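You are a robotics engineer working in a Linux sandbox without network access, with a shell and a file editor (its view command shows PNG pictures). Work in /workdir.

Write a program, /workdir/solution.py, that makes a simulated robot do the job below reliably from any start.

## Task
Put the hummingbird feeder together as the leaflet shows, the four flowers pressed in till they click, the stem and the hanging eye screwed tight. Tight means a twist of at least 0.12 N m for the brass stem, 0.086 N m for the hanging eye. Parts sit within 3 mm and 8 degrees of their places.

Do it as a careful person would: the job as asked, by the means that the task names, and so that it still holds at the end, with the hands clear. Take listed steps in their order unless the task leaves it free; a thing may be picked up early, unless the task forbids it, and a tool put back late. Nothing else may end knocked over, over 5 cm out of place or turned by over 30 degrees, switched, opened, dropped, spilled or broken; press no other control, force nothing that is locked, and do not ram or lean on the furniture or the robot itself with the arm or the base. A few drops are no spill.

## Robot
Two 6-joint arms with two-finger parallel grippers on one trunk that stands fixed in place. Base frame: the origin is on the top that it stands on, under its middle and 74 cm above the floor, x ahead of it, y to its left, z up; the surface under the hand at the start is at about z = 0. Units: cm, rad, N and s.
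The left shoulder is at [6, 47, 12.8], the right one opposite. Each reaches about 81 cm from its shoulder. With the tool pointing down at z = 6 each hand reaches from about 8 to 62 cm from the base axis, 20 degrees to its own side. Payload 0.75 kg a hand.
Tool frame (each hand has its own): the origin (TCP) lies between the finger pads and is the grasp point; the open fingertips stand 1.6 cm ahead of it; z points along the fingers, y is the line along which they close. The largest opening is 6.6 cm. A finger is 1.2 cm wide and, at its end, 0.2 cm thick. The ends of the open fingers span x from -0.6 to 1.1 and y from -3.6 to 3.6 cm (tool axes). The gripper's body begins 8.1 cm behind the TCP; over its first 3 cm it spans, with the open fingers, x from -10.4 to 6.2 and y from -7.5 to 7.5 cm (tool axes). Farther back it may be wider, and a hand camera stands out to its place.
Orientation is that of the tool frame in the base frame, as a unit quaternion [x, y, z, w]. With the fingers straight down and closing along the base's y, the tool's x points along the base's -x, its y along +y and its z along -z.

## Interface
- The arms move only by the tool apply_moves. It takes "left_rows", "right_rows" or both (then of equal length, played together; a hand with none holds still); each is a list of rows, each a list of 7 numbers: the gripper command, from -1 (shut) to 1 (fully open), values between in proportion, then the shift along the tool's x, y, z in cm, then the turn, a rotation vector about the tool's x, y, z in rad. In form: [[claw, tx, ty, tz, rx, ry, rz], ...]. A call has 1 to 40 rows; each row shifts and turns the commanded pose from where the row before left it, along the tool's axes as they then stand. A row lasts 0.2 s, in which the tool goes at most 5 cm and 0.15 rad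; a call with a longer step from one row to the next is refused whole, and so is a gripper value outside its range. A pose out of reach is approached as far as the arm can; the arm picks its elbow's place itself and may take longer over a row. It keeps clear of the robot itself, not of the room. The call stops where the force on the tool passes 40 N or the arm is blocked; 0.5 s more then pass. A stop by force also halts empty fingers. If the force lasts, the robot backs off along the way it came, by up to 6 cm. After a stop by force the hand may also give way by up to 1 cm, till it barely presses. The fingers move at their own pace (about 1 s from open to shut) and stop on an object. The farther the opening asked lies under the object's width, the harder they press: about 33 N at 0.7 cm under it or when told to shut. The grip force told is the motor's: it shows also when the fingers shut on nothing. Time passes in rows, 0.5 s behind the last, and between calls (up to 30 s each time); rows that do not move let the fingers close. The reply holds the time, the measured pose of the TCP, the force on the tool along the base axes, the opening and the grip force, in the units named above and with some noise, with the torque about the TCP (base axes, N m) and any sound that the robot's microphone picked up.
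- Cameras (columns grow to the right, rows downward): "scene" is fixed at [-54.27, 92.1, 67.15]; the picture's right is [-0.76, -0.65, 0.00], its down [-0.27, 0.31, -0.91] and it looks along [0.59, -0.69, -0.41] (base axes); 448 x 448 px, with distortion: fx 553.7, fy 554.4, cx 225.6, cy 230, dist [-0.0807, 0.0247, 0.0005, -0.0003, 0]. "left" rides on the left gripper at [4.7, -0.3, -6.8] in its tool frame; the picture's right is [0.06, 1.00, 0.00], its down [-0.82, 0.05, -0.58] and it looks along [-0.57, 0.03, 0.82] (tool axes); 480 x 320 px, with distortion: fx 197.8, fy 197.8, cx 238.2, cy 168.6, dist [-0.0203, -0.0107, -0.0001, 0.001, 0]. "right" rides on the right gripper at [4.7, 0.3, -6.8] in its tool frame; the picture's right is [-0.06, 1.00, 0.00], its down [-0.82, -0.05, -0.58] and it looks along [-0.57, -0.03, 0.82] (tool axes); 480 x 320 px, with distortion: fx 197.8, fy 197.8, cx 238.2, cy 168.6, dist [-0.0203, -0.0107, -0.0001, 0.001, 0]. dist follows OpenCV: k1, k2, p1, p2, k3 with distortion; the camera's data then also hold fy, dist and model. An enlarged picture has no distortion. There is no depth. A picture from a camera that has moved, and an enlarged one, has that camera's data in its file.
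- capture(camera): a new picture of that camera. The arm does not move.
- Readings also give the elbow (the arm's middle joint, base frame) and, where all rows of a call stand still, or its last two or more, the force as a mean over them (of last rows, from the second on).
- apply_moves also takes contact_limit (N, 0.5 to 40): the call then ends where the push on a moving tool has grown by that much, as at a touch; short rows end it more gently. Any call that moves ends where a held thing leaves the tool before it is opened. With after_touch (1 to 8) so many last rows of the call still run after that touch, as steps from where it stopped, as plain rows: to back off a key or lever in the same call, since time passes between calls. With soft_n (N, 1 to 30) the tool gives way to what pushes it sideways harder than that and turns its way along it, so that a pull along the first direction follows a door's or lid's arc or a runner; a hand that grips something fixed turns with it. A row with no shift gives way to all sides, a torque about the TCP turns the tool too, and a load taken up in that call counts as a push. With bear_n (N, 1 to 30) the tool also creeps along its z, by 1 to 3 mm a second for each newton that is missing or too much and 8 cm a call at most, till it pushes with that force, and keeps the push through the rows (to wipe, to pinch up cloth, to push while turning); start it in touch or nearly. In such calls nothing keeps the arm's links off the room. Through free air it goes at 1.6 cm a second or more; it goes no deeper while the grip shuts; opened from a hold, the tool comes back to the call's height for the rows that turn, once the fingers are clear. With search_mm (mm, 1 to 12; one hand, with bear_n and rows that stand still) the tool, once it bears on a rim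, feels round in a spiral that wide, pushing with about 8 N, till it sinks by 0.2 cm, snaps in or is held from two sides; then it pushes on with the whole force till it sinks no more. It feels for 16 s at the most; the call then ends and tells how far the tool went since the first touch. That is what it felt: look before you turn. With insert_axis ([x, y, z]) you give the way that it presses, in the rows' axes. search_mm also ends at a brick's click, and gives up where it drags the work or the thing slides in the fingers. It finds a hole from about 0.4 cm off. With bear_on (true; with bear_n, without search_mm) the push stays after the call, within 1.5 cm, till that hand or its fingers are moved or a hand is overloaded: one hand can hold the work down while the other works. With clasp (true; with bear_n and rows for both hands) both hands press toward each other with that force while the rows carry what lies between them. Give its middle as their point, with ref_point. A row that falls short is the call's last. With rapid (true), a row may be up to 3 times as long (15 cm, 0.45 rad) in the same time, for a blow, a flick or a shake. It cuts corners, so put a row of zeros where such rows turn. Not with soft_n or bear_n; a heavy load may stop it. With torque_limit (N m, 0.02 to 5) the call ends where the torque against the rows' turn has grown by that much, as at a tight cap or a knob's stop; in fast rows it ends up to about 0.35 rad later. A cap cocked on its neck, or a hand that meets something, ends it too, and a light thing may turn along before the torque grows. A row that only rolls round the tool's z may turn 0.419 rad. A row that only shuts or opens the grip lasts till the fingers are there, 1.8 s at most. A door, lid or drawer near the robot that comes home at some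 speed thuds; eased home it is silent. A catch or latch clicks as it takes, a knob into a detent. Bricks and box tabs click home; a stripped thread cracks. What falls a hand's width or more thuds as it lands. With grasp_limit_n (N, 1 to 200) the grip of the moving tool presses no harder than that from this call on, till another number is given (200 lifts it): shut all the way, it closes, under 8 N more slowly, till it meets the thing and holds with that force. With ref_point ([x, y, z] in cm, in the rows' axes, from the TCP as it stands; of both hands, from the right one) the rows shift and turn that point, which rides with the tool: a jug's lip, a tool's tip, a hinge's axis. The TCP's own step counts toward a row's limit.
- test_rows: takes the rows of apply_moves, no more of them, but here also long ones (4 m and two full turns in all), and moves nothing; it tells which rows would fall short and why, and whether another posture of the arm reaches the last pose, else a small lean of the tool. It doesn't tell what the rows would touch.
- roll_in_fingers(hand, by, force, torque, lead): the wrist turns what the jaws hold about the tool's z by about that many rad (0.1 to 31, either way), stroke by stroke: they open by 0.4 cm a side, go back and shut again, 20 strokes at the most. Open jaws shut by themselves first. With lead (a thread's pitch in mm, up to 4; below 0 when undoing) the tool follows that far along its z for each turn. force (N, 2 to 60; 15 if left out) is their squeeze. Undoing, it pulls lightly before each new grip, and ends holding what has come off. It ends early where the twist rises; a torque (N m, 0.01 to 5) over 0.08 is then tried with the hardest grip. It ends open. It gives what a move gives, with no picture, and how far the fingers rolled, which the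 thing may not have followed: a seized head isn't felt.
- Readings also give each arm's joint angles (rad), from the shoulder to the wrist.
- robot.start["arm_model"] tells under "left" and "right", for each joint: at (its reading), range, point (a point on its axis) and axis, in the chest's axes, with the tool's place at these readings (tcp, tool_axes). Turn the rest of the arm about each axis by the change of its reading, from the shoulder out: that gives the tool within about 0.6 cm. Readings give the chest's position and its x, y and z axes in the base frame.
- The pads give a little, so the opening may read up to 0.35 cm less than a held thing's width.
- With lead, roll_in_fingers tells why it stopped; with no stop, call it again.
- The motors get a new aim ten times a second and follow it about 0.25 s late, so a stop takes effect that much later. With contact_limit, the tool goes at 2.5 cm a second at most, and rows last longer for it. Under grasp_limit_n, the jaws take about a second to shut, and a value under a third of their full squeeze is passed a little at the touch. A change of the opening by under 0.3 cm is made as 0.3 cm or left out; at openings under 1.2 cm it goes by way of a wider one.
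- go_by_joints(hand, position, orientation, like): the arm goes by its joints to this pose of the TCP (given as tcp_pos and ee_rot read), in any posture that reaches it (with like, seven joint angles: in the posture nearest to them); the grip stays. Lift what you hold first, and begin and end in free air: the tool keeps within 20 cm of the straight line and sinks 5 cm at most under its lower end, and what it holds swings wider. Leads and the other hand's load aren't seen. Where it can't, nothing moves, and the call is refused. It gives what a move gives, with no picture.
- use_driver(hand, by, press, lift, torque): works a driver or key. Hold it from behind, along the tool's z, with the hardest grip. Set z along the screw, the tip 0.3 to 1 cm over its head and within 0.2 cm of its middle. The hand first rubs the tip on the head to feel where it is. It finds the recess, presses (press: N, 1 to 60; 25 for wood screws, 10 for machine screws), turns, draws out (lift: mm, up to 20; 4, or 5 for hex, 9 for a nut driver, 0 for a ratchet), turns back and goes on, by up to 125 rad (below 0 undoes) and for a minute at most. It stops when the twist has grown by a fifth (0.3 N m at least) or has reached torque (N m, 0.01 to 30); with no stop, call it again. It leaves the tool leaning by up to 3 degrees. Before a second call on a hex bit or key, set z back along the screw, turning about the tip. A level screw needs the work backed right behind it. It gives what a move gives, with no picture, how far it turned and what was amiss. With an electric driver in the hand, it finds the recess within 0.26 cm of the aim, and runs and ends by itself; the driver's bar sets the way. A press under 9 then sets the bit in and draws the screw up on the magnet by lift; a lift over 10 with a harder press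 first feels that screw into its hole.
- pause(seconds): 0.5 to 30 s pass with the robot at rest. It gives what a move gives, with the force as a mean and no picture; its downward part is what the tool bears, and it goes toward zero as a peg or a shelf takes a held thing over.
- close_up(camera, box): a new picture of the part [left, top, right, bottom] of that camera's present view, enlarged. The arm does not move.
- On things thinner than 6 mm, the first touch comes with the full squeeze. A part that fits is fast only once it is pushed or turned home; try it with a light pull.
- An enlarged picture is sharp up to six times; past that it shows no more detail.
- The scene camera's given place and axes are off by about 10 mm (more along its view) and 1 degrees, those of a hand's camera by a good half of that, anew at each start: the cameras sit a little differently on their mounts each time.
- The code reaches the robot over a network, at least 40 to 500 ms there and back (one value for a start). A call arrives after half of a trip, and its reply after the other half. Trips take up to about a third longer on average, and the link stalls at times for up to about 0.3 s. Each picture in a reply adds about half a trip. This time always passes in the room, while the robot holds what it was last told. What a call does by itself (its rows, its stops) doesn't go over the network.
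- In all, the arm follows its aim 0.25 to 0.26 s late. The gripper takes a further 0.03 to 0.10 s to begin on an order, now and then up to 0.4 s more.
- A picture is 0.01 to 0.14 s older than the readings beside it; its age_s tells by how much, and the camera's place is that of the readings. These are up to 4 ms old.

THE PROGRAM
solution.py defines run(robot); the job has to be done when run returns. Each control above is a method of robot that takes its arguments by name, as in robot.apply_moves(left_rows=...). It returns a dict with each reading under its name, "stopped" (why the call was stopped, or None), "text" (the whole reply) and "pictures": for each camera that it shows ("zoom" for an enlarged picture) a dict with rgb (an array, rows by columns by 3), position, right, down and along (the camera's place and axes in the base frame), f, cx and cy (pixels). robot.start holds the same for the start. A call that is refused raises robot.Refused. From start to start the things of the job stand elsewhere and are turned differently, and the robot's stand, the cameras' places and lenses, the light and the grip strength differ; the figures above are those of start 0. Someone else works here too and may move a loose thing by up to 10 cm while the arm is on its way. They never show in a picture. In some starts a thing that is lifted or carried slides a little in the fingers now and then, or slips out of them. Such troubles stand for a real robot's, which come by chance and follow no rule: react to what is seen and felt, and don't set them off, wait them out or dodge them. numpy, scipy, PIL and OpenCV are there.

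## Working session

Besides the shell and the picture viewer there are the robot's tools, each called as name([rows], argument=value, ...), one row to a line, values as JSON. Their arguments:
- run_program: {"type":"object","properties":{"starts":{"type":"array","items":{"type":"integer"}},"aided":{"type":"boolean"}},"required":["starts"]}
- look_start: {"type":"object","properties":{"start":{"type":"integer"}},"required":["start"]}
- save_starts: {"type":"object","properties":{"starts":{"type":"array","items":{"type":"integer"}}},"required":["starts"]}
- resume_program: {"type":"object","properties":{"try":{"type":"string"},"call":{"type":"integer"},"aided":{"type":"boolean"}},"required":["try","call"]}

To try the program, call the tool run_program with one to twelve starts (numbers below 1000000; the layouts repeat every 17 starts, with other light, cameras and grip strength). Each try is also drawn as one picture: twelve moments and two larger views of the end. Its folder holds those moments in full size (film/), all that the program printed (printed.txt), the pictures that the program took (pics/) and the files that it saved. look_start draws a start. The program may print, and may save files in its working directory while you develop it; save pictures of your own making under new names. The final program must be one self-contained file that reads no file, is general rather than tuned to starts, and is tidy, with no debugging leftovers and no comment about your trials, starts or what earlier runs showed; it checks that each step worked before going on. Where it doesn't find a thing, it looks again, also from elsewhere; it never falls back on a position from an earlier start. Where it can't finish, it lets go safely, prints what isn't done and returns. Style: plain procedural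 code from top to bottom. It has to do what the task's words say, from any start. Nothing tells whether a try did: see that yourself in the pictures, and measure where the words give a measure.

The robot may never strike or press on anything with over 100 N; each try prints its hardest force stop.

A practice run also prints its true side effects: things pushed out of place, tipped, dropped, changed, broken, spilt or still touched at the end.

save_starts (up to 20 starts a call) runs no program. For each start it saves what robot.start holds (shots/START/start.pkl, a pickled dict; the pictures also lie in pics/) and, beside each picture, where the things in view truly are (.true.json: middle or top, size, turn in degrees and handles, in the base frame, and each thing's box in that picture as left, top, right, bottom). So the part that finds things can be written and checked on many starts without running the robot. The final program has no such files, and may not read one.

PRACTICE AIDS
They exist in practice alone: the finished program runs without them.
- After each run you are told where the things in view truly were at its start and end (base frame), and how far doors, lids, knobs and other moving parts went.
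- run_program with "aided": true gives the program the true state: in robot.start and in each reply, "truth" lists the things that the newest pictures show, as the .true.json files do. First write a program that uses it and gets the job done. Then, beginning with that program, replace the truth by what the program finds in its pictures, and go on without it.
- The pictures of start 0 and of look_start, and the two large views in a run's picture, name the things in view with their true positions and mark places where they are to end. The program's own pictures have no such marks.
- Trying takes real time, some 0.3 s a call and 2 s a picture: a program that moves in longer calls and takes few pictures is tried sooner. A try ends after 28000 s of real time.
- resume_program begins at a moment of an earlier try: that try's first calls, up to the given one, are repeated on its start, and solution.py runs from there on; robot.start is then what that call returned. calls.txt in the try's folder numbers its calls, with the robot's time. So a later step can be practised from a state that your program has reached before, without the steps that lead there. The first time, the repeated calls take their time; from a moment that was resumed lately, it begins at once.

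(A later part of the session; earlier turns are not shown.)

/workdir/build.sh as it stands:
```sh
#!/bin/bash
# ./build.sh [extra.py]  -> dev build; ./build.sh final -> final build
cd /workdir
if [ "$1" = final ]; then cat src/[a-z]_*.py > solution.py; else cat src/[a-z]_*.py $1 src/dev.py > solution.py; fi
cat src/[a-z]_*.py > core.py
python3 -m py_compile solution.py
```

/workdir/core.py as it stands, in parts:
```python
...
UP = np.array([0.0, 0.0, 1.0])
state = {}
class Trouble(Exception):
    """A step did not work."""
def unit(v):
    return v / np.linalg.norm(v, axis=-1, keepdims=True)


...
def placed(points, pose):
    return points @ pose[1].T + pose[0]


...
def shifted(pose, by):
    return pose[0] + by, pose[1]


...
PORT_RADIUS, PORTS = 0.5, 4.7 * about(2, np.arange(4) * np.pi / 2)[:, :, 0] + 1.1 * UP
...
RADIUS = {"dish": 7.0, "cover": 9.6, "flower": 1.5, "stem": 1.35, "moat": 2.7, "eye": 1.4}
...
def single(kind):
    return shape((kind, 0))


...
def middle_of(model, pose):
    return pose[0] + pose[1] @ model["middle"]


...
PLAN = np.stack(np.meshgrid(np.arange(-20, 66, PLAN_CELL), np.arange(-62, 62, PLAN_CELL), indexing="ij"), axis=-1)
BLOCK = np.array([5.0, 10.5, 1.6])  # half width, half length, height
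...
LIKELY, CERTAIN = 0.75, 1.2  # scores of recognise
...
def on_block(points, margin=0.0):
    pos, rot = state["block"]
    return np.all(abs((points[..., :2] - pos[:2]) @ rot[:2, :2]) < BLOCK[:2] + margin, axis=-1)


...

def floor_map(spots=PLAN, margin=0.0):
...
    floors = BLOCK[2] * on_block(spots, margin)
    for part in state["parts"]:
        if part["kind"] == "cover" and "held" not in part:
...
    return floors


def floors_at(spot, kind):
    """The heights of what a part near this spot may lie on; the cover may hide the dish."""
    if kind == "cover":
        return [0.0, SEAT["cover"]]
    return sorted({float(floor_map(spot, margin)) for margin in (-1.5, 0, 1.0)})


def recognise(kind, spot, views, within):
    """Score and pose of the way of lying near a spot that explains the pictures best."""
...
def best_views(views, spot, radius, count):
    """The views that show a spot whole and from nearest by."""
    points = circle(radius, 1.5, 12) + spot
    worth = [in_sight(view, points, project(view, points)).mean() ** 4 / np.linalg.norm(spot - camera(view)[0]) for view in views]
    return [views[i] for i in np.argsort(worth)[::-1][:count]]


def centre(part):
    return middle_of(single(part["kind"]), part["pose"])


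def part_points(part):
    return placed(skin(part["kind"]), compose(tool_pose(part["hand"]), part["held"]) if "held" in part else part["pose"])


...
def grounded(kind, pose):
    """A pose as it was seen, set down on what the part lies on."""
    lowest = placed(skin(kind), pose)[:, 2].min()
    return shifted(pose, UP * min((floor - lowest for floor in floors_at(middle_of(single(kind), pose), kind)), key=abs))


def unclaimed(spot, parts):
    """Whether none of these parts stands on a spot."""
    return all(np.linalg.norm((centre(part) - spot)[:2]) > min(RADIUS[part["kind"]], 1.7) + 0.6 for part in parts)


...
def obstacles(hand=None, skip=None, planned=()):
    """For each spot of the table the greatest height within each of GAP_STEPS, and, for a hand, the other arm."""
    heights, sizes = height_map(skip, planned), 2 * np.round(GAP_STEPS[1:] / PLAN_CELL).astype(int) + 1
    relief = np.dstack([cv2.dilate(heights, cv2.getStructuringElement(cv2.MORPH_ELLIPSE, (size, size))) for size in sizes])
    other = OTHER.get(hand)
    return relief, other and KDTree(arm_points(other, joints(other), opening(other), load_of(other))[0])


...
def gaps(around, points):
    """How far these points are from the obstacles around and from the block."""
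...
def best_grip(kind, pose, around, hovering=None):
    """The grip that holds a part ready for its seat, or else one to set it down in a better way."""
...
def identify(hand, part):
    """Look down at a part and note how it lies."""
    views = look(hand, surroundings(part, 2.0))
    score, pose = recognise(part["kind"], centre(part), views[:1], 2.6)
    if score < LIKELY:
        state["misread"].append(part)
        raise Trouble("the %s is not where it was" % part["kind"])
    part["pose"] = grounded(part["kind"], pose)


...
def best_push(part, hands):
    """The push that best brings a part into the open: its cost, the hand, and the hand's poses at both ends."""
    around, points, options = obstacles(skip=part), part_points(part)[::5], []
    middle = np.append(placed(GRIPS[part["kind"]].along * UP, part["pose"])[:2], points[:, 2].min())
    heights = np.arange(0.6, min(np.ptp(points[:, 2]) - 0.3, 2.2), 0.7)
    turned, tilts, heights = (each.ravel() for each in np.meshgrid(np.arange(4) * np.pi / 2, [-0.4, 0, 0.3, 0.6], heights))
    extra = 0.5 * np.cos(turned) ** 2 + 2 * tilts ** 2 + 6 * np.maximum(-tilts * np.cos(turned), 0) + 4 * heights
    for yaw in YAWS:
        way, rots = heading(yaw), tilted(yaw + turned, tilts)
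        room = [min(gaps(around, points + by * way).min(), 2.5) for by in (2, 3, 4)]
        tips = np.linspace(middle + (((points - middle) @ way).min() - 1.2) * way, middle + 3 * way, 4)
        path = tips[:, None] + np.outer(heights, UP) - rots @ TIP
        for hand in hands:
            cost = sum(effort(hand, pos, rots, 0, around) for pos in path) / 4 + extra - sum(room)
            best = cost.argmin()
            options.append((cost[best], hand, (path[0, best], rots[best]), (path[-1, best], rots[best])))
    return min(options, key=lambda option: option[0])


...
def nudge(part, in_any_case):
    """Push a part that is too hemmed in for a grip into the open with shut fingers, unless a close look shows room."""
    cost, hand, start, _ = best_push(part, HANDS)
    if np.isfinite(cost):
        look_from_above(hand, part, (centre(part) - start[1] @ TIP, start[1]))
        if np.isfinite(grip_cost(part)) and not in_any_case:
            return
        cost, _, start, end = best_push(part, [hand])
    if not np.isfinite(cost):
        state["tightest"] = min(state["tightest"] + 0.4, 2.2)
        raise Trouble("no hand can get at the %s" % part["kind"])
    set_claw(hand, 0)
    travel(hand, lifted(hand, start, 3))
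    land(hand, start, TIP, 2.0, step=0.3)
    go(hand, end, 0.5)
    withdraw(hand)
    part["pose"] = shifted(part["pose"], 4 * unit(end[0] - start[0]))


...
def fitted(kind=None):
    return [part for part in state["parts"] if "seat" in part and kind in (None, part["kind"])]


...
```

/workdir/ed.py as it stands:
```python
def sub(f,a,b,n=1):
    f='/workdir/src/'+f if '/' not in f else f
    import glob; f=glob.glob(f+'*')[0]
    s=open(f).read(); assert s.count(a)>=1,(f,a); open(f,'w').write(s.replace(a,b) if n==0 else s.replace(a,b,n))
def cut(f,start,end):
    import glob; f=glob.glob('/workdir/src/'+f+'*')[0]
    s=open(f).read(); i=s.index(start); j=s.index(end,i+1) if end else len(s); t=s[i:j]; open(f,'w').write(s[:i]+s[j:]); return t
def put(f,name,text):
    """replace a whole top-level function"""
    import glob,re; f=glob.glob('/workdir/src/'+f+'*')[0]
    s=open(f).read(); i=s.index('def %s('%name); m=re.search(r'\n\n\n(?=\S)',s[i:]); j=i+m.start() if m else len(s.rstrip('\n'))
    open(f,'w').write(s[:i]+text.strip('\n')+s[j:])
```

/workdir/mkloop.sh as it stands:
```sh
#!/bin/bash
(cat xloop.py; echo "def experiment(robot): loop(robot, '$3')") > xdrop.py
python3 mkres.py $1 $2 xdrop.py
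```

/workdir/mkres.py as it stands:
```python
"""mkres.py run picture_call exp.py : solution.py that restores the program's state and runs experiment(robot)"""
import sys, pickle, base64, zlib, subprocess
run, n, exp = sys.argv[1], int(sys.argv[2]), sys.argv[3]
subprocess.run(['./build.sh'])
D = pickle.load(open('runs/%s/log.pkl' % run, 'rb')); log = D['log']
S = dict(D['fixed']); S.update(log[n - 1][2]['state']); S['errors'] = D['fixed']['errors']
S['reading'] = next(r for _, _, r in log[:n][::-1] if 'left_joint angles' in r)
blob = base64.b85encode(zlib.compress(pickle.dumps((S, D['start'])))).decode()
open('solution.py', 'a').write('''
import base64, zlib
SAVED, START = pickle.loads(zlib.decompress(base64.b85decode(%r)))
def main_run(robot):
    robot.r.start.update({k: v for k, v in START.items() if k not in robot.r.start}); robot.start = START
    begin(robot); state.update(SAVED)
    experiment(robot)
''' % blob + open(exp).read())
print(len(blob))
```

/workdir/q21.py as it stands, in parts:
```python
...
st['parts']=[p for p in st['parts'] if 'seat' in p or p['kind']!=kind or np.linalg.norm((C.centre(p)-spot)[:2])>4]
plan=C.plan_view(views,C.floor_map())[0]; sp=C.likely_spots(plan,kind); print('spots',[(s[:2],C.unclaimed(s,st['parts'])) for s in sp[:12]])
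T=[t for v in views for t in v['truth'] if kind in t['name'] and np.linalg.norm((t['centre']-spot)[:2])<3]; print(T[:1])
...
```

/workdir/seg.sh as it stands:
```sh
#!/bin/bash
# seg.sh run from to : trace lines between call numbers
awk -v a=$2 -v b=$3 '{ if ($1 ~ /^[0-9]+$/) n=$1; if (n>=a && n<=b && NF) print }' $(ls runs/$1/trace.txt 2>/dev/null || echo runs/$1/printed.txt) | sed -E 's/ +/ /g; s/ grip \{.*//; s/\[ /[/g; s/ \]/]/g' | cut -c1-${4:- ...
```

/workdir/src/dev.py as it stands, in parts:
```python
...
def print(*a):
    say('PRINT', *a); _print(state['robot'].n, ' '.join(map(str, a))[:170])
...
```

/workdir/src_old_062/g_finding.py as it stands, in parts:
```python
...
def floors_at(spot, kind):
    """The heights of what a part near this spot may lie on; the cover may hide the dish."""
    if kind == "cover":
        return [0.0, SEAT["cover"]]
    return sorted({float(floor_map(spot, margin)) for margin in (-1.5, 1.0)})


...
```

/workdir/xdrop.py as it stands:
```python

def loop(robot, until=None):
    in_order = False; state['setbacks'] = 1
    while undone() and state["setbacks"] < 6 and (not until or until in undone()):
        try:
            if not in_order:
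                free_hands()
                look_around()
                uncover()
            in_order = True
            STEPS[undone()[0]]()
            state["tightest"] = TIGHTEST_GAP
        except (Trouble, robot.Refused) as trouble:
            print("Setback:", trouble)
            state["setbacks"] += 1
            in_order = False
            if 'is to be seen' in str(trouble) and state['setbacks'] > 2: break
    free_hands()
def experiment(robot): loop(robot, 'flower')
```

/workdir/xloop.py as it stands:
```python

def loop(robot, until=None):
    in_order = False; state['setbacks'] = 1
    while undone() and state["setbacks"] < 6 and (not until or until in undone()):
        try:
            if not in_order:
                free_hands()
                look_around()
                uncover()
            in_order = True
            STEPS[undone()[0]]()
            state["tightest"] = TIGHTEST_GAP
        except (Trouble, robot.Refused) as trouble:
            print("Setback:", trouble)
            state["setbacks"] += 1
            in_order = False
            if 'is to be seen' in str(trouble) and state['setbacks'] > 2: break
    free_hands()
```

```bash
cd /workdir && export OMP_NUM_THREADS=1 OPENBLAS_NUM_THREADS=1; cat > e1.py <<'EOF'
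from ed import *
put('g','floor_map','''
def floor_map(spots=PLAN, margin=0.0):
    """The height of what a part on each spot lies on: the table, the block, or the cover's plate or perch."""
    floors = BLOCK[2] * on_block(spots, margin)
    for part in state["parts"]:
        if part["kind"] == "cover" and "held" not in part:
            distance = np.linalg.norm(spots[..., :2] - part["pose"][0][:2], axis=-1) - margin
            floors = np.where(distance < RADIUS["cover"], part["pose"][0][2] + PORTS[0, 2] * (distance < 7.6), floors)
    return floors
''')
sub('g','for margin in (-1.5, 1.0)})','for margin in (-1.5, 0, 1.0)})')
EOF
python3 e1.py; ./build.sh; cat >> q21.py <<'EOF'
p={'kind':kind,'pose':C.grounded(kind,C.recognise(kind,spot,C.best_views(views,spot,C.RADIUS[kind]+1,4),1.6)[1])}; st['parts'].append(p); print('lowest',C.part_points(p)[:,2].min(),C.floors_at(spot,kind))
for t in (1.4,1.8,2.2):
    st['tightest']=t; g=C.best_grip(kind,p['pose'],C.obstacles(skip=p)); b=C.best_push(p,C.HANDS); print(t,g,'\n  push',b[0],b[1],C.placed(C.TIP,b[2]),C.placed(C.TIP,b[3]))
EOF
python3 q21.py 062_start51 573 flower 25.7 2.7 | tail -10 | cut -c1-260;  python3 q21.py 062_start55 708 flower 17.9 -2.5 | tail -7 | cut -c1-260
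```

```text
[{'name': 'feeder flower', 'centre': [25.0, 2.7, 3.2], 'size': [2.9, 2.9, 2.2], 'yaw': 64.0, 'tilt': 123, 'foot_top_z': [0.9, 5.5]}]
[25.7  2.7  0. ] 1.04 [25.63  2.71  2.99] 122
[26.25  2.75  0.  ] 1.04 [25.65  2.68  3.64] 124
lowest 2.1 [0.0, 2.1, 3.2]
1.4 {'cost': np.float64(14.071798214540607), 'hand': 'left', 'yaw': np.float64(0.13200243597984732), 'tilt': np.float64(-0.66), 'opening': 4.8, 'ready': np.False_, 'putting tilt': np.float64(0.87)} 
  push 6.238140108526105 right [23.43  2.04  4.1 ] [29.12  3.56  4.1 ]
1.8 {'cost': np.float64(14.071798214540607), 'hand': 'left', 'yaw': np.float64(0.13200243597984732), 'tilt': np.float64(-0.66), 'opening': 4.8, 'ready': np.False_, 'putting tilt': np.float64(0.87)} 
  push 6.238140108526105 right [23.43  2.04  4.1 ] [29.12  3.56  4.1 ]
2.2 {'cost': np.float64(14.071798214540607), 'hand': 'left', 'yaw': np.float64(0.13200243597984732), 'tilt': np.float64(-0.66), 'opening': 4.8, 'ready': np.False_, 'putting tilt': np.float64(0.87)} 
  push 6.238140108526105 right [23.43  2.04  4.1 ] [29.12  3.56  4.1 ]
lowest 3.2 [3.2]
1.4 {'cost': np.float64(inf), 'hand': 'left', 'yaw': np.float64(-0.9262006001060575), 'tilt': np.float64(-0.66), 'opening': 4.8, 'ready': np.True_, 'putting tilt': np.float64(0.2663207126527207)} 
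  push 8.422488518767826 right [20.75 -2.3   4.53] [15.24 -3.77  4.53]
1.8 {'cost': np.float64(inf), 'hand': 'left', 'yaw': np.float64(-0.9262006001060575), 'tilt': np.float64(-0.66), 'opening': 4.8, 'ready': np.True_, 'putting tilt': np.float64(0.2663207126527207)} 
  push 7.690886863192198 right [15.76 -3.63  3.83] [21.04 -2.22  3.83]
2.2 {'cost': np.float64(inf), 'hand': 'left', 'yaw': np.float64(-0.9262006001060575), 'tilt': np.float64(-0.66), 'opening': 4.8, 'ready': np.True_, 'putting tilt': np.float64(0.2663207126527207)} 
  push 7.690886863192198 right [15.76 -3.63  3.83] [21.04 -2.22  3.83]
```

```bash
cd /workdir && ./mkloop.sh 062_start51 515 flower
```

```text
18854
```

resume_program(try="062_start51", call=515, aided=true)

```text
start 51: the program ran to its end; ended at 1260 s after 163 calls; force stops 0; side effects: none; picture: runs/065_start51/film.png
truly, at the start (base frame, cm): nectar dish middle [32.3, 7.9, 3.0], turned 132.0 degrees; feeder cover middle [31.5, 34.2, 1.4], turned -57.0 degrees; ant moat middle [14.0, 7.8, 1.0], turned -138.0 degrees; feeder flower middle [30.0, -29.6, 1.1], turned 136.0 degrees; feeder flower middle [13.5, -4.1, 1.1], turned -121.0 degrees; feeder flower middle [35.8, -8.6, 1.1], turned 147.0 degrees; feeder flower middle [38.1, -19.8, 1.1], turned -6.0 degrees; brass stem middle [29.3, -11.5, 7.3], turned 90.0 degrees; hanging eye middle [18.0, -27.6, 0.7], turned -154.0 degrees; small drying block middle [26.5, -15.5, 1.3], turned -90.0 degrees; feeder leaflet middle [62.8, 7.6, 13.3], turned -89.0 degrees
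truly, at the end (base frame, cm): nectar dish middle [17.0, 1.2, 3.0], turned -152.0 degrees; feeder cover middle [16.9, 1.3, 3.5], turned -69.0 degrees; ant moat middle [14.2, 18.1, 1.0], turned 28.0 degrees; feeder flower middle [21.3, 3.0, 3.4], turned -14.0 degrees; feeder flower middle [15.2, 5.7, 3.4], turned -179.0 degrees; feeder flower middle [12.5, -0.4, 3.4], turned 89.0 degrees; feeder flower middle [18.6, -3.1, 3.4], turned 88.0 degrees; brass stem middle [29.3, -11.5, 7.3], turned 90.0 degrees; hanging eye middle [18.0, -27.6, 0.7], turned -154.0 degrees; small drying block middle [26.5, -15.5, 1.3], turned -90.0 degrees
163 calls 163 real 370 cpu 65 clock 1260.2
```

```bash
cd /workdir && ./seg.sh 065_start51 0 600 150 | grep -v "sink: True\|sight_standing\|twist\|roll\|bear\|=====\|sight_feeder" | head -40; ./mkloop.sh 062_start55 707 flower
```

```text
 58 1031 look_around: cover0[18 1] dish0[18 1] flower0[13 0] flower0[19 -3] flower0[16 6] moat0[15 18] stem1[30 -11] eye93[18 -27] flower126[26 3]
 58 1031 take flower
 63 1070 identify: left 1.13 flower [25.73 2.66 4.16] t117 | true t123 err [0.73 -0.04 0.96]
 79 1105 sight_held: 0.43 flower [26.06 2.17 7.] t115 | true t122 err [0.76 -0.03 0.6] held [2.16 -0.14 1.08] ax [-1. 0.04]
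 79 1105 take: L tip [26.45 2.26 6.13] push -0.5 w 2.64 False skew 1.49 foot [2.16 -0.14 1.08]
 79 1105 put_down flower
 94 1134 sink: False gap 0.88 L tip [33.38 23.68 0.99] push 11.9 w 2.61
 97 1139 put_down: flower [32.62 23.16 0.92] t53 | true t53 err [0.32 -0.34 0.02]
 97 1139 take flower
 104 1162 identify: left 1.67 flower [33.07 23.37 0.8] t51 | true t53 err [0.77 -0.13 -0.1]
 121 1186 sight_held: 0.77 flower [33.92 23.08 3.56] t50 | true t49 err [0.82 -0.12 -0.04] held [0.01 -0.04 2.82] ax [0.16 0.03]
 121 1186 take: L tip [34.09 23.19 3.63] push -4.7 w 2.67 True skew -0.16 foot [0.01 -0.04 2.82]
 121 1186 enter flower
 126 1204 sight_held: 0.76 flower [24.22 3.9 6.57] t5 | true t5 err [0.92 0.1 -0.13] held [-0.02 -0.09 2.9] ax [0.23 0.04]
 126 1204 aim: move [2.43 -0.36 -2.18] true z -2.30
 156 1244 heard: snap
 157 1246 sink: False gap 0.96 L tip [22.08 3.13 4.45] push 13.4 w 0.00
20719
```

resume_program(try="062_start55", call=707, aided=true)

```text
start 55: the program ran to its end; ended at 2030 s after 293 calls; force stops 0; side effects: none; picture: runs/066_start55/film.png
truly, at the start (base frame, cm): nectar dish middle [33.5, 3.1, 3.0], turned -95.0 degrees; feeder cover middle [23.9, 29.9, 1.4], turned -24.0 degrees; ant moat middle [40.7, -23.2, 1.0], turned 21.0 degrees; feeder flower middle [12.0, -19.7, 1.1], turned -59.0 degrees; feeder flower middle [21.3, 2.6, 1.1], turned 31.0 degrees; feeder flower middle [7.7, 3.3, 1.1], turned 65.0 degrees; feeder flower middle [30.7, -37.3, 1.1], turned -75.0 degrees; brass stem middle [29.3, -16.5, 7.3], turned 90.0 degrees; hanging eye middle [17.5, -16.3, 0.7], turned -5.0 degrees; feeder leaflet middle [60.0, -0.6, 13.3], turned -96.0 degrees; small drying block middle [26.5, -20.5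, 1.3], turned -90.0 degrees
truly, at the end (base frame, cm): nectar dish middle [21.1, 2.2, 3.0], turned -11.0 degrees; feeder cover middle [21.1, 2.2, 3.5], turned 19.0 degrees; ant moat middle [40.7, -23.2, 1.0], turned 21.0 degrees; feeder flower middle [22.6, -2.3, 3.4], turned -1.0 degrees; feeder flower middle [19.6, 6.6, 3.4], turned 16.0 degrees; feeder flower middle [16.7, 0.7, 3.4], turned 84.0 degrees; feeder flower middle [20.9, -0.3, 4.5], turned 37.0 degrees; brass stem middle [29.3, -16.5, 7.3], turned 90.0 degrees; small drying block middle [26.5, -20.5, 1.3], turned -90.0 degrees
55 Setback: no hand can get at the flower
233 Setback: the fingers do not hold the flower as they should
291 Setback: no flower is to be seen
293 calls 293 real 601 cpu 122 clock 2030.0
```

```bash
cd /workdir && ./seg.sh 066_start55 0 600 170 | grep -v "sink: True\|sight_standing\|twist\|roll\|bear\|=====\|sight_feeder" | head -50
```

```text
 55 1463 look_around: cover0[20 0] dish0[20 0] flower0[19 4] flower0[21 -5] moat1[41 -23] stem0[29 -17] flower1[8 3] flower54[18 -3] eye85[17 -16]
 55 1463 take flower
 55 1463 nudge flower
 55 1463 best_push: inf left [5.88 3.2 1.91] [11.61 3.2 1.91]
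 55 1463 PRINT Setback: no hand can get at the flower
 109 1623 look_around: cover0[20 0] dish0[20 0] flower0[19 4] flower0[20 -5] moat1[41 -23] stem0[29 -17] flower0[8 3] flower54[18 -3] eye98[17 -16]
 109 1623 take flower
 114 1657 identify: left 1.70 flower [7.74 3.24 1.05] t1 | true t0 err [0.04 -0.06 -0.05]
 127 1675 sight_held: 0.82 flower [7.78 2.58 4.21] t4 | true t4 err [-0.02 -0.12 -0.09] held [-0.62 0.13 2.55] ax [0.46 -0.04]
 127 1675 take: L tip [7.41 2.6 4.4] push -4.0 w 2.69 True skew -0.48 foot [-0.62 0.13 2.55]
 127 1675 enter flower
 133 1685 sight_held: 0.83 flower [18.31 -1.77 6.02] t3 | true t3 err [0.01 -0.17 -0.08] held [-0.68 0.16 2.45] ax [0.49 -0.05]
 133 1685 aim: move [3.37 0.28 -1.59] true z -1.70
 172 1735 heard: snap
 174 1738 sink: False gap 0.93 L tip [15.07 -1.17 4.45] push 14.7 w 0.00
 178 1742 take flower
 178 1742 nudge flower
 178 1742 best_push: 8.0 right [21.04 -2.19 6.08] [15.53 -3.67 6.08]
 185 1762 identify: right 1.47 flower [17.88 -2.86 3.97] t52 | true t53 err [-0.02 -0.06 -0.13]
 185 1762 best_push: 8.9 right [15.9 -4.1 6.8] [21.16 -2.69 6.8]
 199 1794 nudge flower
 199 1794 best_push: 8.8 right [19.77 -3.06 6.8] [25.03 -1.65 6.8]
 205 1802 identify: right 1.20 flower [22.86 -3.59 3.97] t1 | true t0 err [-0.04 -0.39 0.57]
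 211 1820 identify: right 1.16 flower [22.3 -3.77 3.86] t51 | true t0 err [-0.6 -0.57 0.46]
 217 1836 identify: right 1.16 flower [23.25 -3.13 3.93] t1 | true t0 err [0.35 0.07 0.53]
 223 1852 identify: right 1.21 flower [23.06 -3.3 4.] t1 | true t0 err [0.16 -0.1 0.6]
 233 1869 PRINT Setback: the fingers do not hold the flower as they should
 291 2013 look_around: cover0[21 2] dish0[21 2] flower0[20 7] flower0[23 -2] flower0[17 1] moat2[41 -23] stem1[29 -17] eye85[17 -16]
 291 2013 PRINT Setback: no flower is to be seen
```

```bash
cd /workdir && export OMP_NUM_THREADS=1 OPENBLAS_NUM_THREADS=1; cat > e1.py <<'EOF'
from ed import *
sub('i','''        room = [min(gaps(around, points + by * way).min(), 2.5) for by in (2, 3, 4)]
''','''        room = np.minimum([gaps(around, points + 0.7 * UP + by * way).min() for by in (1, 2, 3, 4)], 2.5)
''')
sub('i','/ 4 + extra - sum(room)','/ 4 + extra - room.sum() + 5 * (room < 0.1).sum()')
EOF
python3 e1.py; ./build.sh; python3 q21.py 062_start51 573 flower 25.7 2.7 | tail -1 | cut -c1-260;  python3 q21.py 062_start55 708 flower 17.9 -2.5 | tail -6 | grep push; ./mkloop.sh 062_start55 707 flower
```

```text
  push 4.9309007561992155 right [23.43  2.04  4.1 ] [29.12  3.56  4.1 ]
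  push 5.591861200350014 right [20.75 -2.3   4.53] [15.24 -3.77  4.53]
  push 5.591861200350014 right [20.75 -2.3   4.53] [15.24 -3.77  4.53]
  push 5.591861200350014 right [20.75 -2.3   4.53] [15.24 -3.77  4.53]
20719
```

resume_program(try="062_start55", call=707, aided=true)

```text
start 55: the program ran to its end; ended at 2815 s after 611 calls; force stops 1, the hardest at 50 N; side effects: hf flower3 on the floor; hf cover is still touched; hf dish is still touched; picture: runs/067_start55/film.png
truly, at the start (base frame, cm): nectar dish middle [33.5, 3.1, 3.0], turned -95.0 degrees; feeder cover middle [23.9, 29.9, 1.4], turned -24.0 degrees; ant moat middle [40.7, -23.2, 1.0], turned 21.0 degrees; feeder flower middle [12.0, -19.7, 1.1], turned -59.0 degrees; feeder flower middle [21.3, 2.6, 1.1], turned 31.0 degrees; feeder flower middle [7.7, 3.3, 1.1], turned 65.0 degrees; feeder flower middle [30.7, -37.3, 1.1], turned -75.0 degrees; brass stem middle [29.3, -16.5, 7.3], turned 90.0 degrees; hanging eye middle [17.5, -16.3, 0.7], turned -5.0 degrees; feeder leaflet middle [60.0, -0.6, 13.3], turned -96.0 degrees; small drying block middle [26.5, -20.5, 1.3], turned -90.0 degrees
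truly, at the end (base frame, cm): nectar dish middle [32.2, -41.6, 24.2], turned -167.0 degrees; feeder cover middle [0.5, -10.2, 6.1], turned 174.0 degrees; ant moat middle [40.7, -23.2, 1.0], turned 21.0 degrees; feeder flower middle [1.1, -6.2, 8.5], turned 157.0 degrees; feeder flower middle [-0.2, -14.1, 3.6], turned 172.0 degrees; feeder flower middle [36.1, -41.1, 20.2], turned 85.0 degrees; brass stem middle [29.3, -16.5, 7.3], turned 90.0 degrees; small drying block middle [26.5, -20.5, 1.3], turned -90.0 degrees
55 Setback: no hand can get at the flower
234 Setback: the right arm was stopped: stopped in row 4 (right hand): the force on the tool passed its limit at 50 N (the readings are from after the stop); the commanded po
445 Setback: the feeder is not where it was
535 Setback: the feeder is not where it was
609 Setback: the feeder is not where it was
611 calls 611 real 1551 cpu 289 clock 2815.0
```

```bash
cd /workdir && ./seg.sh 067_start55 170 600 170 | grep -v "sink: True\|sight_standing\|twist\|roll\|bear\|=====\|sight_feeder" | head -40
```

```text
 174 1747 heard: snap
 175 1749 sink: False gap 0.96 L tip [14.81 -0.9 4.46] push 11.2 w 0.00
 178 1753 take flower
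 178 1753 nudge flower
 178 1753 best_push: 8.1 right [20.24 -0.9 6.77] [16.25 -4.89 6.77]
 185 1773 identify: right 1.48 flower [17.76 -2.43 3.96] t52 | true t52 err [-0.04 -0.03 -0.14]
 185 1773 best_push: 10.9 right [19.88 -1.09 6.8] [15.86 -5.11 6.8]
 210 1825 identify: right 1.45 flower [14.82 -0.97 3.29] t0 | true t0 err [-0.08 -0.07 -0.11]
 216 1855 identify: right 1.34 flower [15.15 -0.38 3.78] t48 | true t0 err [0.25 0.52 0.38]
 229 1876 sight_held: 0.54 flower [14.92 -0.64 7.14] t65 | true t3 err [-0.08 -0.04 0.84] held [-1.15 -0.01 1.8] ax [0.81 0.02]
 229 1876 take: R tip [14.67 -1.05 6.64] push -7.2 w 2.71 False skew -0.94 foot [-1.15 -0.01 1.8]
 229 1876 put_down flower
 234 1897 stopped: stopped in row 4 (right hand): the force on the tool passed its limit at 50 N (the reading
 234 1897 heard: pop
 234 1898 PRINT Setback: the right arm was stopped: stopped in row 4 (right hand): the force on the tool passed its limit at 50 N (the readings are from after the stop); 
 236 1900 sight_held: 0.51 flower [4.29 -12.59 11.64] t12 | true t31 err [-0.41 -0.59 -0.06] held [-1.35 0.02 2.08] ax [0.78 0.02]
 236 1900 put_down flower
 237 1900 heard: thud, thud, thud
 246 1916 sink: False gap 1.26 R tip [10.76 -14.29 1.56] push 11.5 w 2.76
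 250 1921 put_down: flower [10.15 -14.67 1.1] t0 | true t52 err [-0.15 -0.27 0.2]
 307 2066 look_around: cover0[1 -11] dish0[1 -11] flower0[0 -6] flower0[2 -15] flower0[-4 -12] moat1[41 -23] stem1[29 -17] eye84[18 -16] flower55[10 -14]
 307 2066 take flower
 307 2066 nudge flower
 307 2066 best_push: 14.2 right [11.17 -11.97 3.56] [9.66 -17.61 3.56]
 312 2102 identify: right 1.60 flower [10.27 -14.46 1.11] t54 | true t52 err [-0.03 -0.06 0.21]
 312 2102 best_push: 20.5 right [9.52 -17.48 2.07] [12.26 -12.74 2.07]
 329 2144 nudge flower
 329 2144 best_push: -0.0 right [11.52 -14.02 2.07] [14.26 -9.27 2.07]
 335 2154 identify: right 1.59 flower [10.8 -10.99 0.86] t53 | true t53 err [-0. -0.09 -0.04]
 335 2154 best_push: 31.4 right [11.8 -8.84 3.55] [10.39 -14.07 3.55]
 349 2190 nudge flower
 349 2190 best_push: 20.4 right [9.21 -18.06 2.05] [12.1 -13.04 2.05]
 355 2205 identify: right 1.27 flower [11.59 -15.22 1.18] t180 | true t124 err [1.39 -2.02 -0.62]
 355 2205 best_push: -2.4 right [11.76 -12.63 2.17] [11.76 -18.23 2.17]
 380 2267 identify: right 1.52 flower [11.43 -19.75 0.93] t179 | true t180 err [0.03 -0.05 -0.17]
 394 2287 sight_held: 0.56 flower [11.93 -19.08 3.27] t175 | true t175 err [-0.07 -0.08 -0.13] held [0.96 -0.03 -0.01] ax [-0.54 0.]
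 394 2287 take: R tip [11.7 -18.94 2.69] push -2.6 w 2.64 False skew 2.58 foot [0.96 -0.03 -0.01]
 394 2287 put_down flower
 406 2314 sink: False gap 1.29 R tip [42.83 -39.85 1.37] push 11.7 w 2.64
 410 2319 put_down: flower [42.35 -39.6 0.92] t53 | true t52 err [2.85 -0.3 0.02]
```

```bash
cd /workdir && export OMP_NUM_THREADS=1 OPENBLAS_NUM_THREADS=1; cat > e1.py <<'EOF'
from ed import *
sub('i','''    if score < LIKELY:
        state["misread"]''','''    if score < LIKELY or not unclaimed(middle_of(single(part["kind"]), pose), fitted()):
        state["misread"]''')
sub('i','''    part["pose"] = shifted(part["pose"], 4 * unit(end[0] - start[0]))
''','''    if floor_map(centre(part)) > BLOCK[2]:
        raise Trouble("the %s had to be pushed, which may have moved the feeder" % part["kind"])
    part["pose"] = shifted(part["pose"], 4 * unit(end[0] - start[0]))
''')
EOF
python3 e1.py; ./build.sh; ./mkloop.sh 062_start55 707 flower
```

```text
20719
```

resume_program(try="062_start55", call=707, aided=true)

```text
start 55: the program ran to its end; ended at 2297 s after 417 calls; force stops 0; side effects: none; picture: runs/068_start55/film.png
truly, at the start (base frame, cm): nectar dish middle [33.5, 3.1, 3.0], turned -95.0 degrees; feeder cover middle [23.9, 29.9, 1.4], turned -24.0 degrees; ant moat middle [40.7, -23.2, 1.0], turned 21.0 degrees; feeder flower middle [12.0, -19.7, 1.1], turned -59.0 degrees; feeder flower middle [21.3, 2.6, 1.1], turned 31.0 degrees; feeder flower middle [7.7, 3.3, 1.1], turned 65.0 degrees; feeder flower middle [30.7, -37.3, 1.1], turned -75.0 degrees; brass stem middle [29.3, -16.5, 7.3], turned 90.0 degrees; hanging eye middle [17.5, -16.3, 0.7], turned -5.0 degrees; feeder leaflet middle [60.0, -0.6, 13.3], turned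 -96.0 degrees; small drying block middle [26.5, -20.5, 1.3], turned -90.0 degrees
truly, at the end (base frame, cm): nectar dish middle [19.5, -0.1, 3.0], turned -17.0 degrees; feeder cover middle [19.5, -0.2, 3.5], turned 10.0 degrees; ant moat middle [40.7, -23.2, 1.0], turned 21.0 degrees; feeder flower middle [20.4, -4.8, 3.4], turned -9.0 degrees; feeder flower middle [18.7, 4.5, 3.4], turned 8.0 degrees; feeder flower middle [24.1, 0.7, 3.4], turned -139.0 degrees; brass stem middle [29.3, -16.5, 7.3], turned 90.0 degrees; small drying block middle [26.5, -20.5, 1.3], turned -90.0 degrees
55 Setback: no hand can get at the flower
212 Setback: the flower had to be pushed, which may have moved the feeder
289 Setback: the flower had to be pushed, which may have moved the feeder
417 calls 417 real 867 cpu 142 clock 2297.1
```

```bash
cd /workdir; ./seg.sh 068_start55 170 600 170 | grep -v "sink: True\|sight_standing\|twist\|roll\|bear\|=====\|sight_feeder" | head -32
```

```text
 178 1747 heard: snap
 179 1749 sink: False gap 0.96 L tip [14.81 -1.04 4.47] push 10.3 w 0.00
 183 1753 take flower
 183 1753 nudge flower
 183 1753 best_push: 11.1 right [19.92 -1.21 6.8] [15.91 -5.22 6.8]
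 190 1774 identify: right 1.43 flower [17.57 -3.05 4.03] t51 | true t52 err [-0.03 -0.05 -0.07]
 190 1774 best_push: 7.2 right [18.93 -1.3 6.79] [16.2 -6.03 6.79]
 212 1817 PRINT Setback: the flower had to be pushed, which may have moved the feeder
 268 1960 look_around: cover0[20 0] dish0[20 0] flower0[19 4] flower0[21 -5] flower0[15 -1] moat1[41 -23] stem1[29 -17] flower85[17 -4] eye85[18 -16]
 268 1960 take flower
 268 1960 nudge flower
 268 1960 best_push: 1.3 right [18.41 -2.97 5.35] [15.67 -7.71 5.35]
 273 1992 identify: right 1.25 flower [16.52 -4.21 4.79] t84 | true t84 err [-0.18 -0.01 0.29]
 273 1992 best_push: 1.5 right [18.3 -2.86 5.35] [15.57 -7.6 5.35]
 289 2023 PRINT Setback: the flower had to be pushed, which may have moved the feeder
 345 2162 look_around: cover0[19 0] dish0[19 0] flower0[19 4] flower0[20 -5] flower0[15 -1] moat1[41 -23] stem0[29 -17] flower56[11 -12] eye95[17 -16]
 345 2162 take flower
 351 2195 identify: right 1.58 flower [11.33 -12.02 0.73] t52 | true t52 err [-0.07 -0.12 -0.17]
 366 2215 sight_held: 0.81 flower [11.52 -11.38 3.29] t48 | true t48 err [-0.18 -0.18 -0.21] held [-0.62 -0.01 2.58] ax [0.44 0.01]
 366 2215 take: R tip [11.77 -11.04 3.17] push -0.9 w 2.71 True skew -0.45 foot [-0.62 -0.01 2.58]
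 366 2215 enter flower
 372 2232 sight_held: 0.79 flower [27.46 -0.07 6.71] t3 | true t1 err [0.06 -0.17 -0.19] held [-0.66 -0.07 2.55] ax [0.47 0.02]
 372 2232 aim: move [3.47 0.32 -2.62] true z -2.60
 406 2277 heard: snap
 408 2280 sink: False gap 0.92 R tip [24.14 0.53 4.35] push 13.6 w 0.00
```

```bash
cd /workdir && ./build.sh && rm -rf src_old_069 && cp -r src src_old_069 && cp solution.py sol_069.py && export OMP_NUM_THREADS=1 OPENBLAS_NUM_THREADS=1; (python3 dry.py 0 1 2 3 4 5 6 7 8 2>&1 | cut -c1-160 > o1.txt) & (python3 dry.py 9 10 11 12 13 14 15 16 2>&1 | cut -c1-160 > o2.txt); wait; cat o1.txt o2.txt | grep -v "put together"; df -h /workdir | tail -1
```

```text
   site [18.5  2. ] calls [1071, 3019] 49s Rf Lm179! Ld Lc Rf Rf Rf Rf179! Rf53 Rs sw-0.1 Lm84! Lm Re89! Re
   site [20.  0.] calls [922, 2517] 35s Rd Lc Rf Rf Rf Rf Rs sw-0.2 Rm Re100! Re
   site [20. -0.] calls [1002, 2809] 35s Ld Lc Rf Rf Rf Rf180! Rf53 Rs sw-0.2 Rm Re101! Re104! Re
   site [20.  0.] calls [922, 2374] 27s Ld Lc Rf Rf Rf Rf Rs sw-0.2 Rm Re98! Re
   site [20. -0.] calls [999, 2599] 36s Lf Lf Ld Lc Lf Rf Rf Lf Rs sw-0.2 Rm Re85! Re
   site [20.  0.] calls [925, 2435] 31s Ld Lc Rf Rf Rf Rf Rs sw-0.2 Lm Re101! Re
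   site [20.   0.5] calls [926, 2426] 30s Ld Lc Rf Rf Rf Lf Rs sw-0.2 Rm Re97! Re
   site [20.  1.] calls [1005, 2819] 34s Lm179! Ld Lc Rf Lf Rf Rf55 Rs sw-0.2 Lm84! Lm Re100! Re
   site [22.03  2.58] calls [855, 2275] 23s Lc Rf Rf Lf Rf Rs sw0.0 Lm Re
   site [18.  0.] calls [968, 2621] 34s Lf Ld Lc Rf Lf Rf Lf Rs sw-0.2 Rm Re96! Re
   site [20. -0.] calls [966, 2677] 37s Rf Re107! Ld Lc Rf Rf Rf Rf Rs sw-0.2 Lm Re
   site [19.  1.] calls [957, 2666] 33s Ld Lc Rf Rf Rf Rf179! Rf53 Rs sw-0.2 Lm Re100! Re
   site [20.  1.] calls [1002, 2598] 34s Lf Lf Ld Lc Lf Rf Lf Lf Rs sw-0.2 Rm Re86! Re
   site [20. -0.] calls [957, 2509] 32s Rd Lc Rf Rf Rf Rf Rs sw-0.2 Rm Re103! Re104! Re
   site [17.5  3. ] calls [985, 2866] 38s Lf81! Re88! Ld Lc Rf Rf Rf Lf Rs sw-0.1 Rm Re
   site [21.5  0.5] calls [1037, 2850] 44s Rf Le99! Ld Lc Rf Rf Rf Rf Rs sw-0.2 Rm Le104! Le104! Le
   site [18.  -0.5] calls [1035, 2921] 33s Ld Lc Rf Rf Rf Lf Rs sw-0.2 Rm179! Rm84! Rm Re109! Re104! Re
/dev/vda        252G  7.2G   74G   9% /
```

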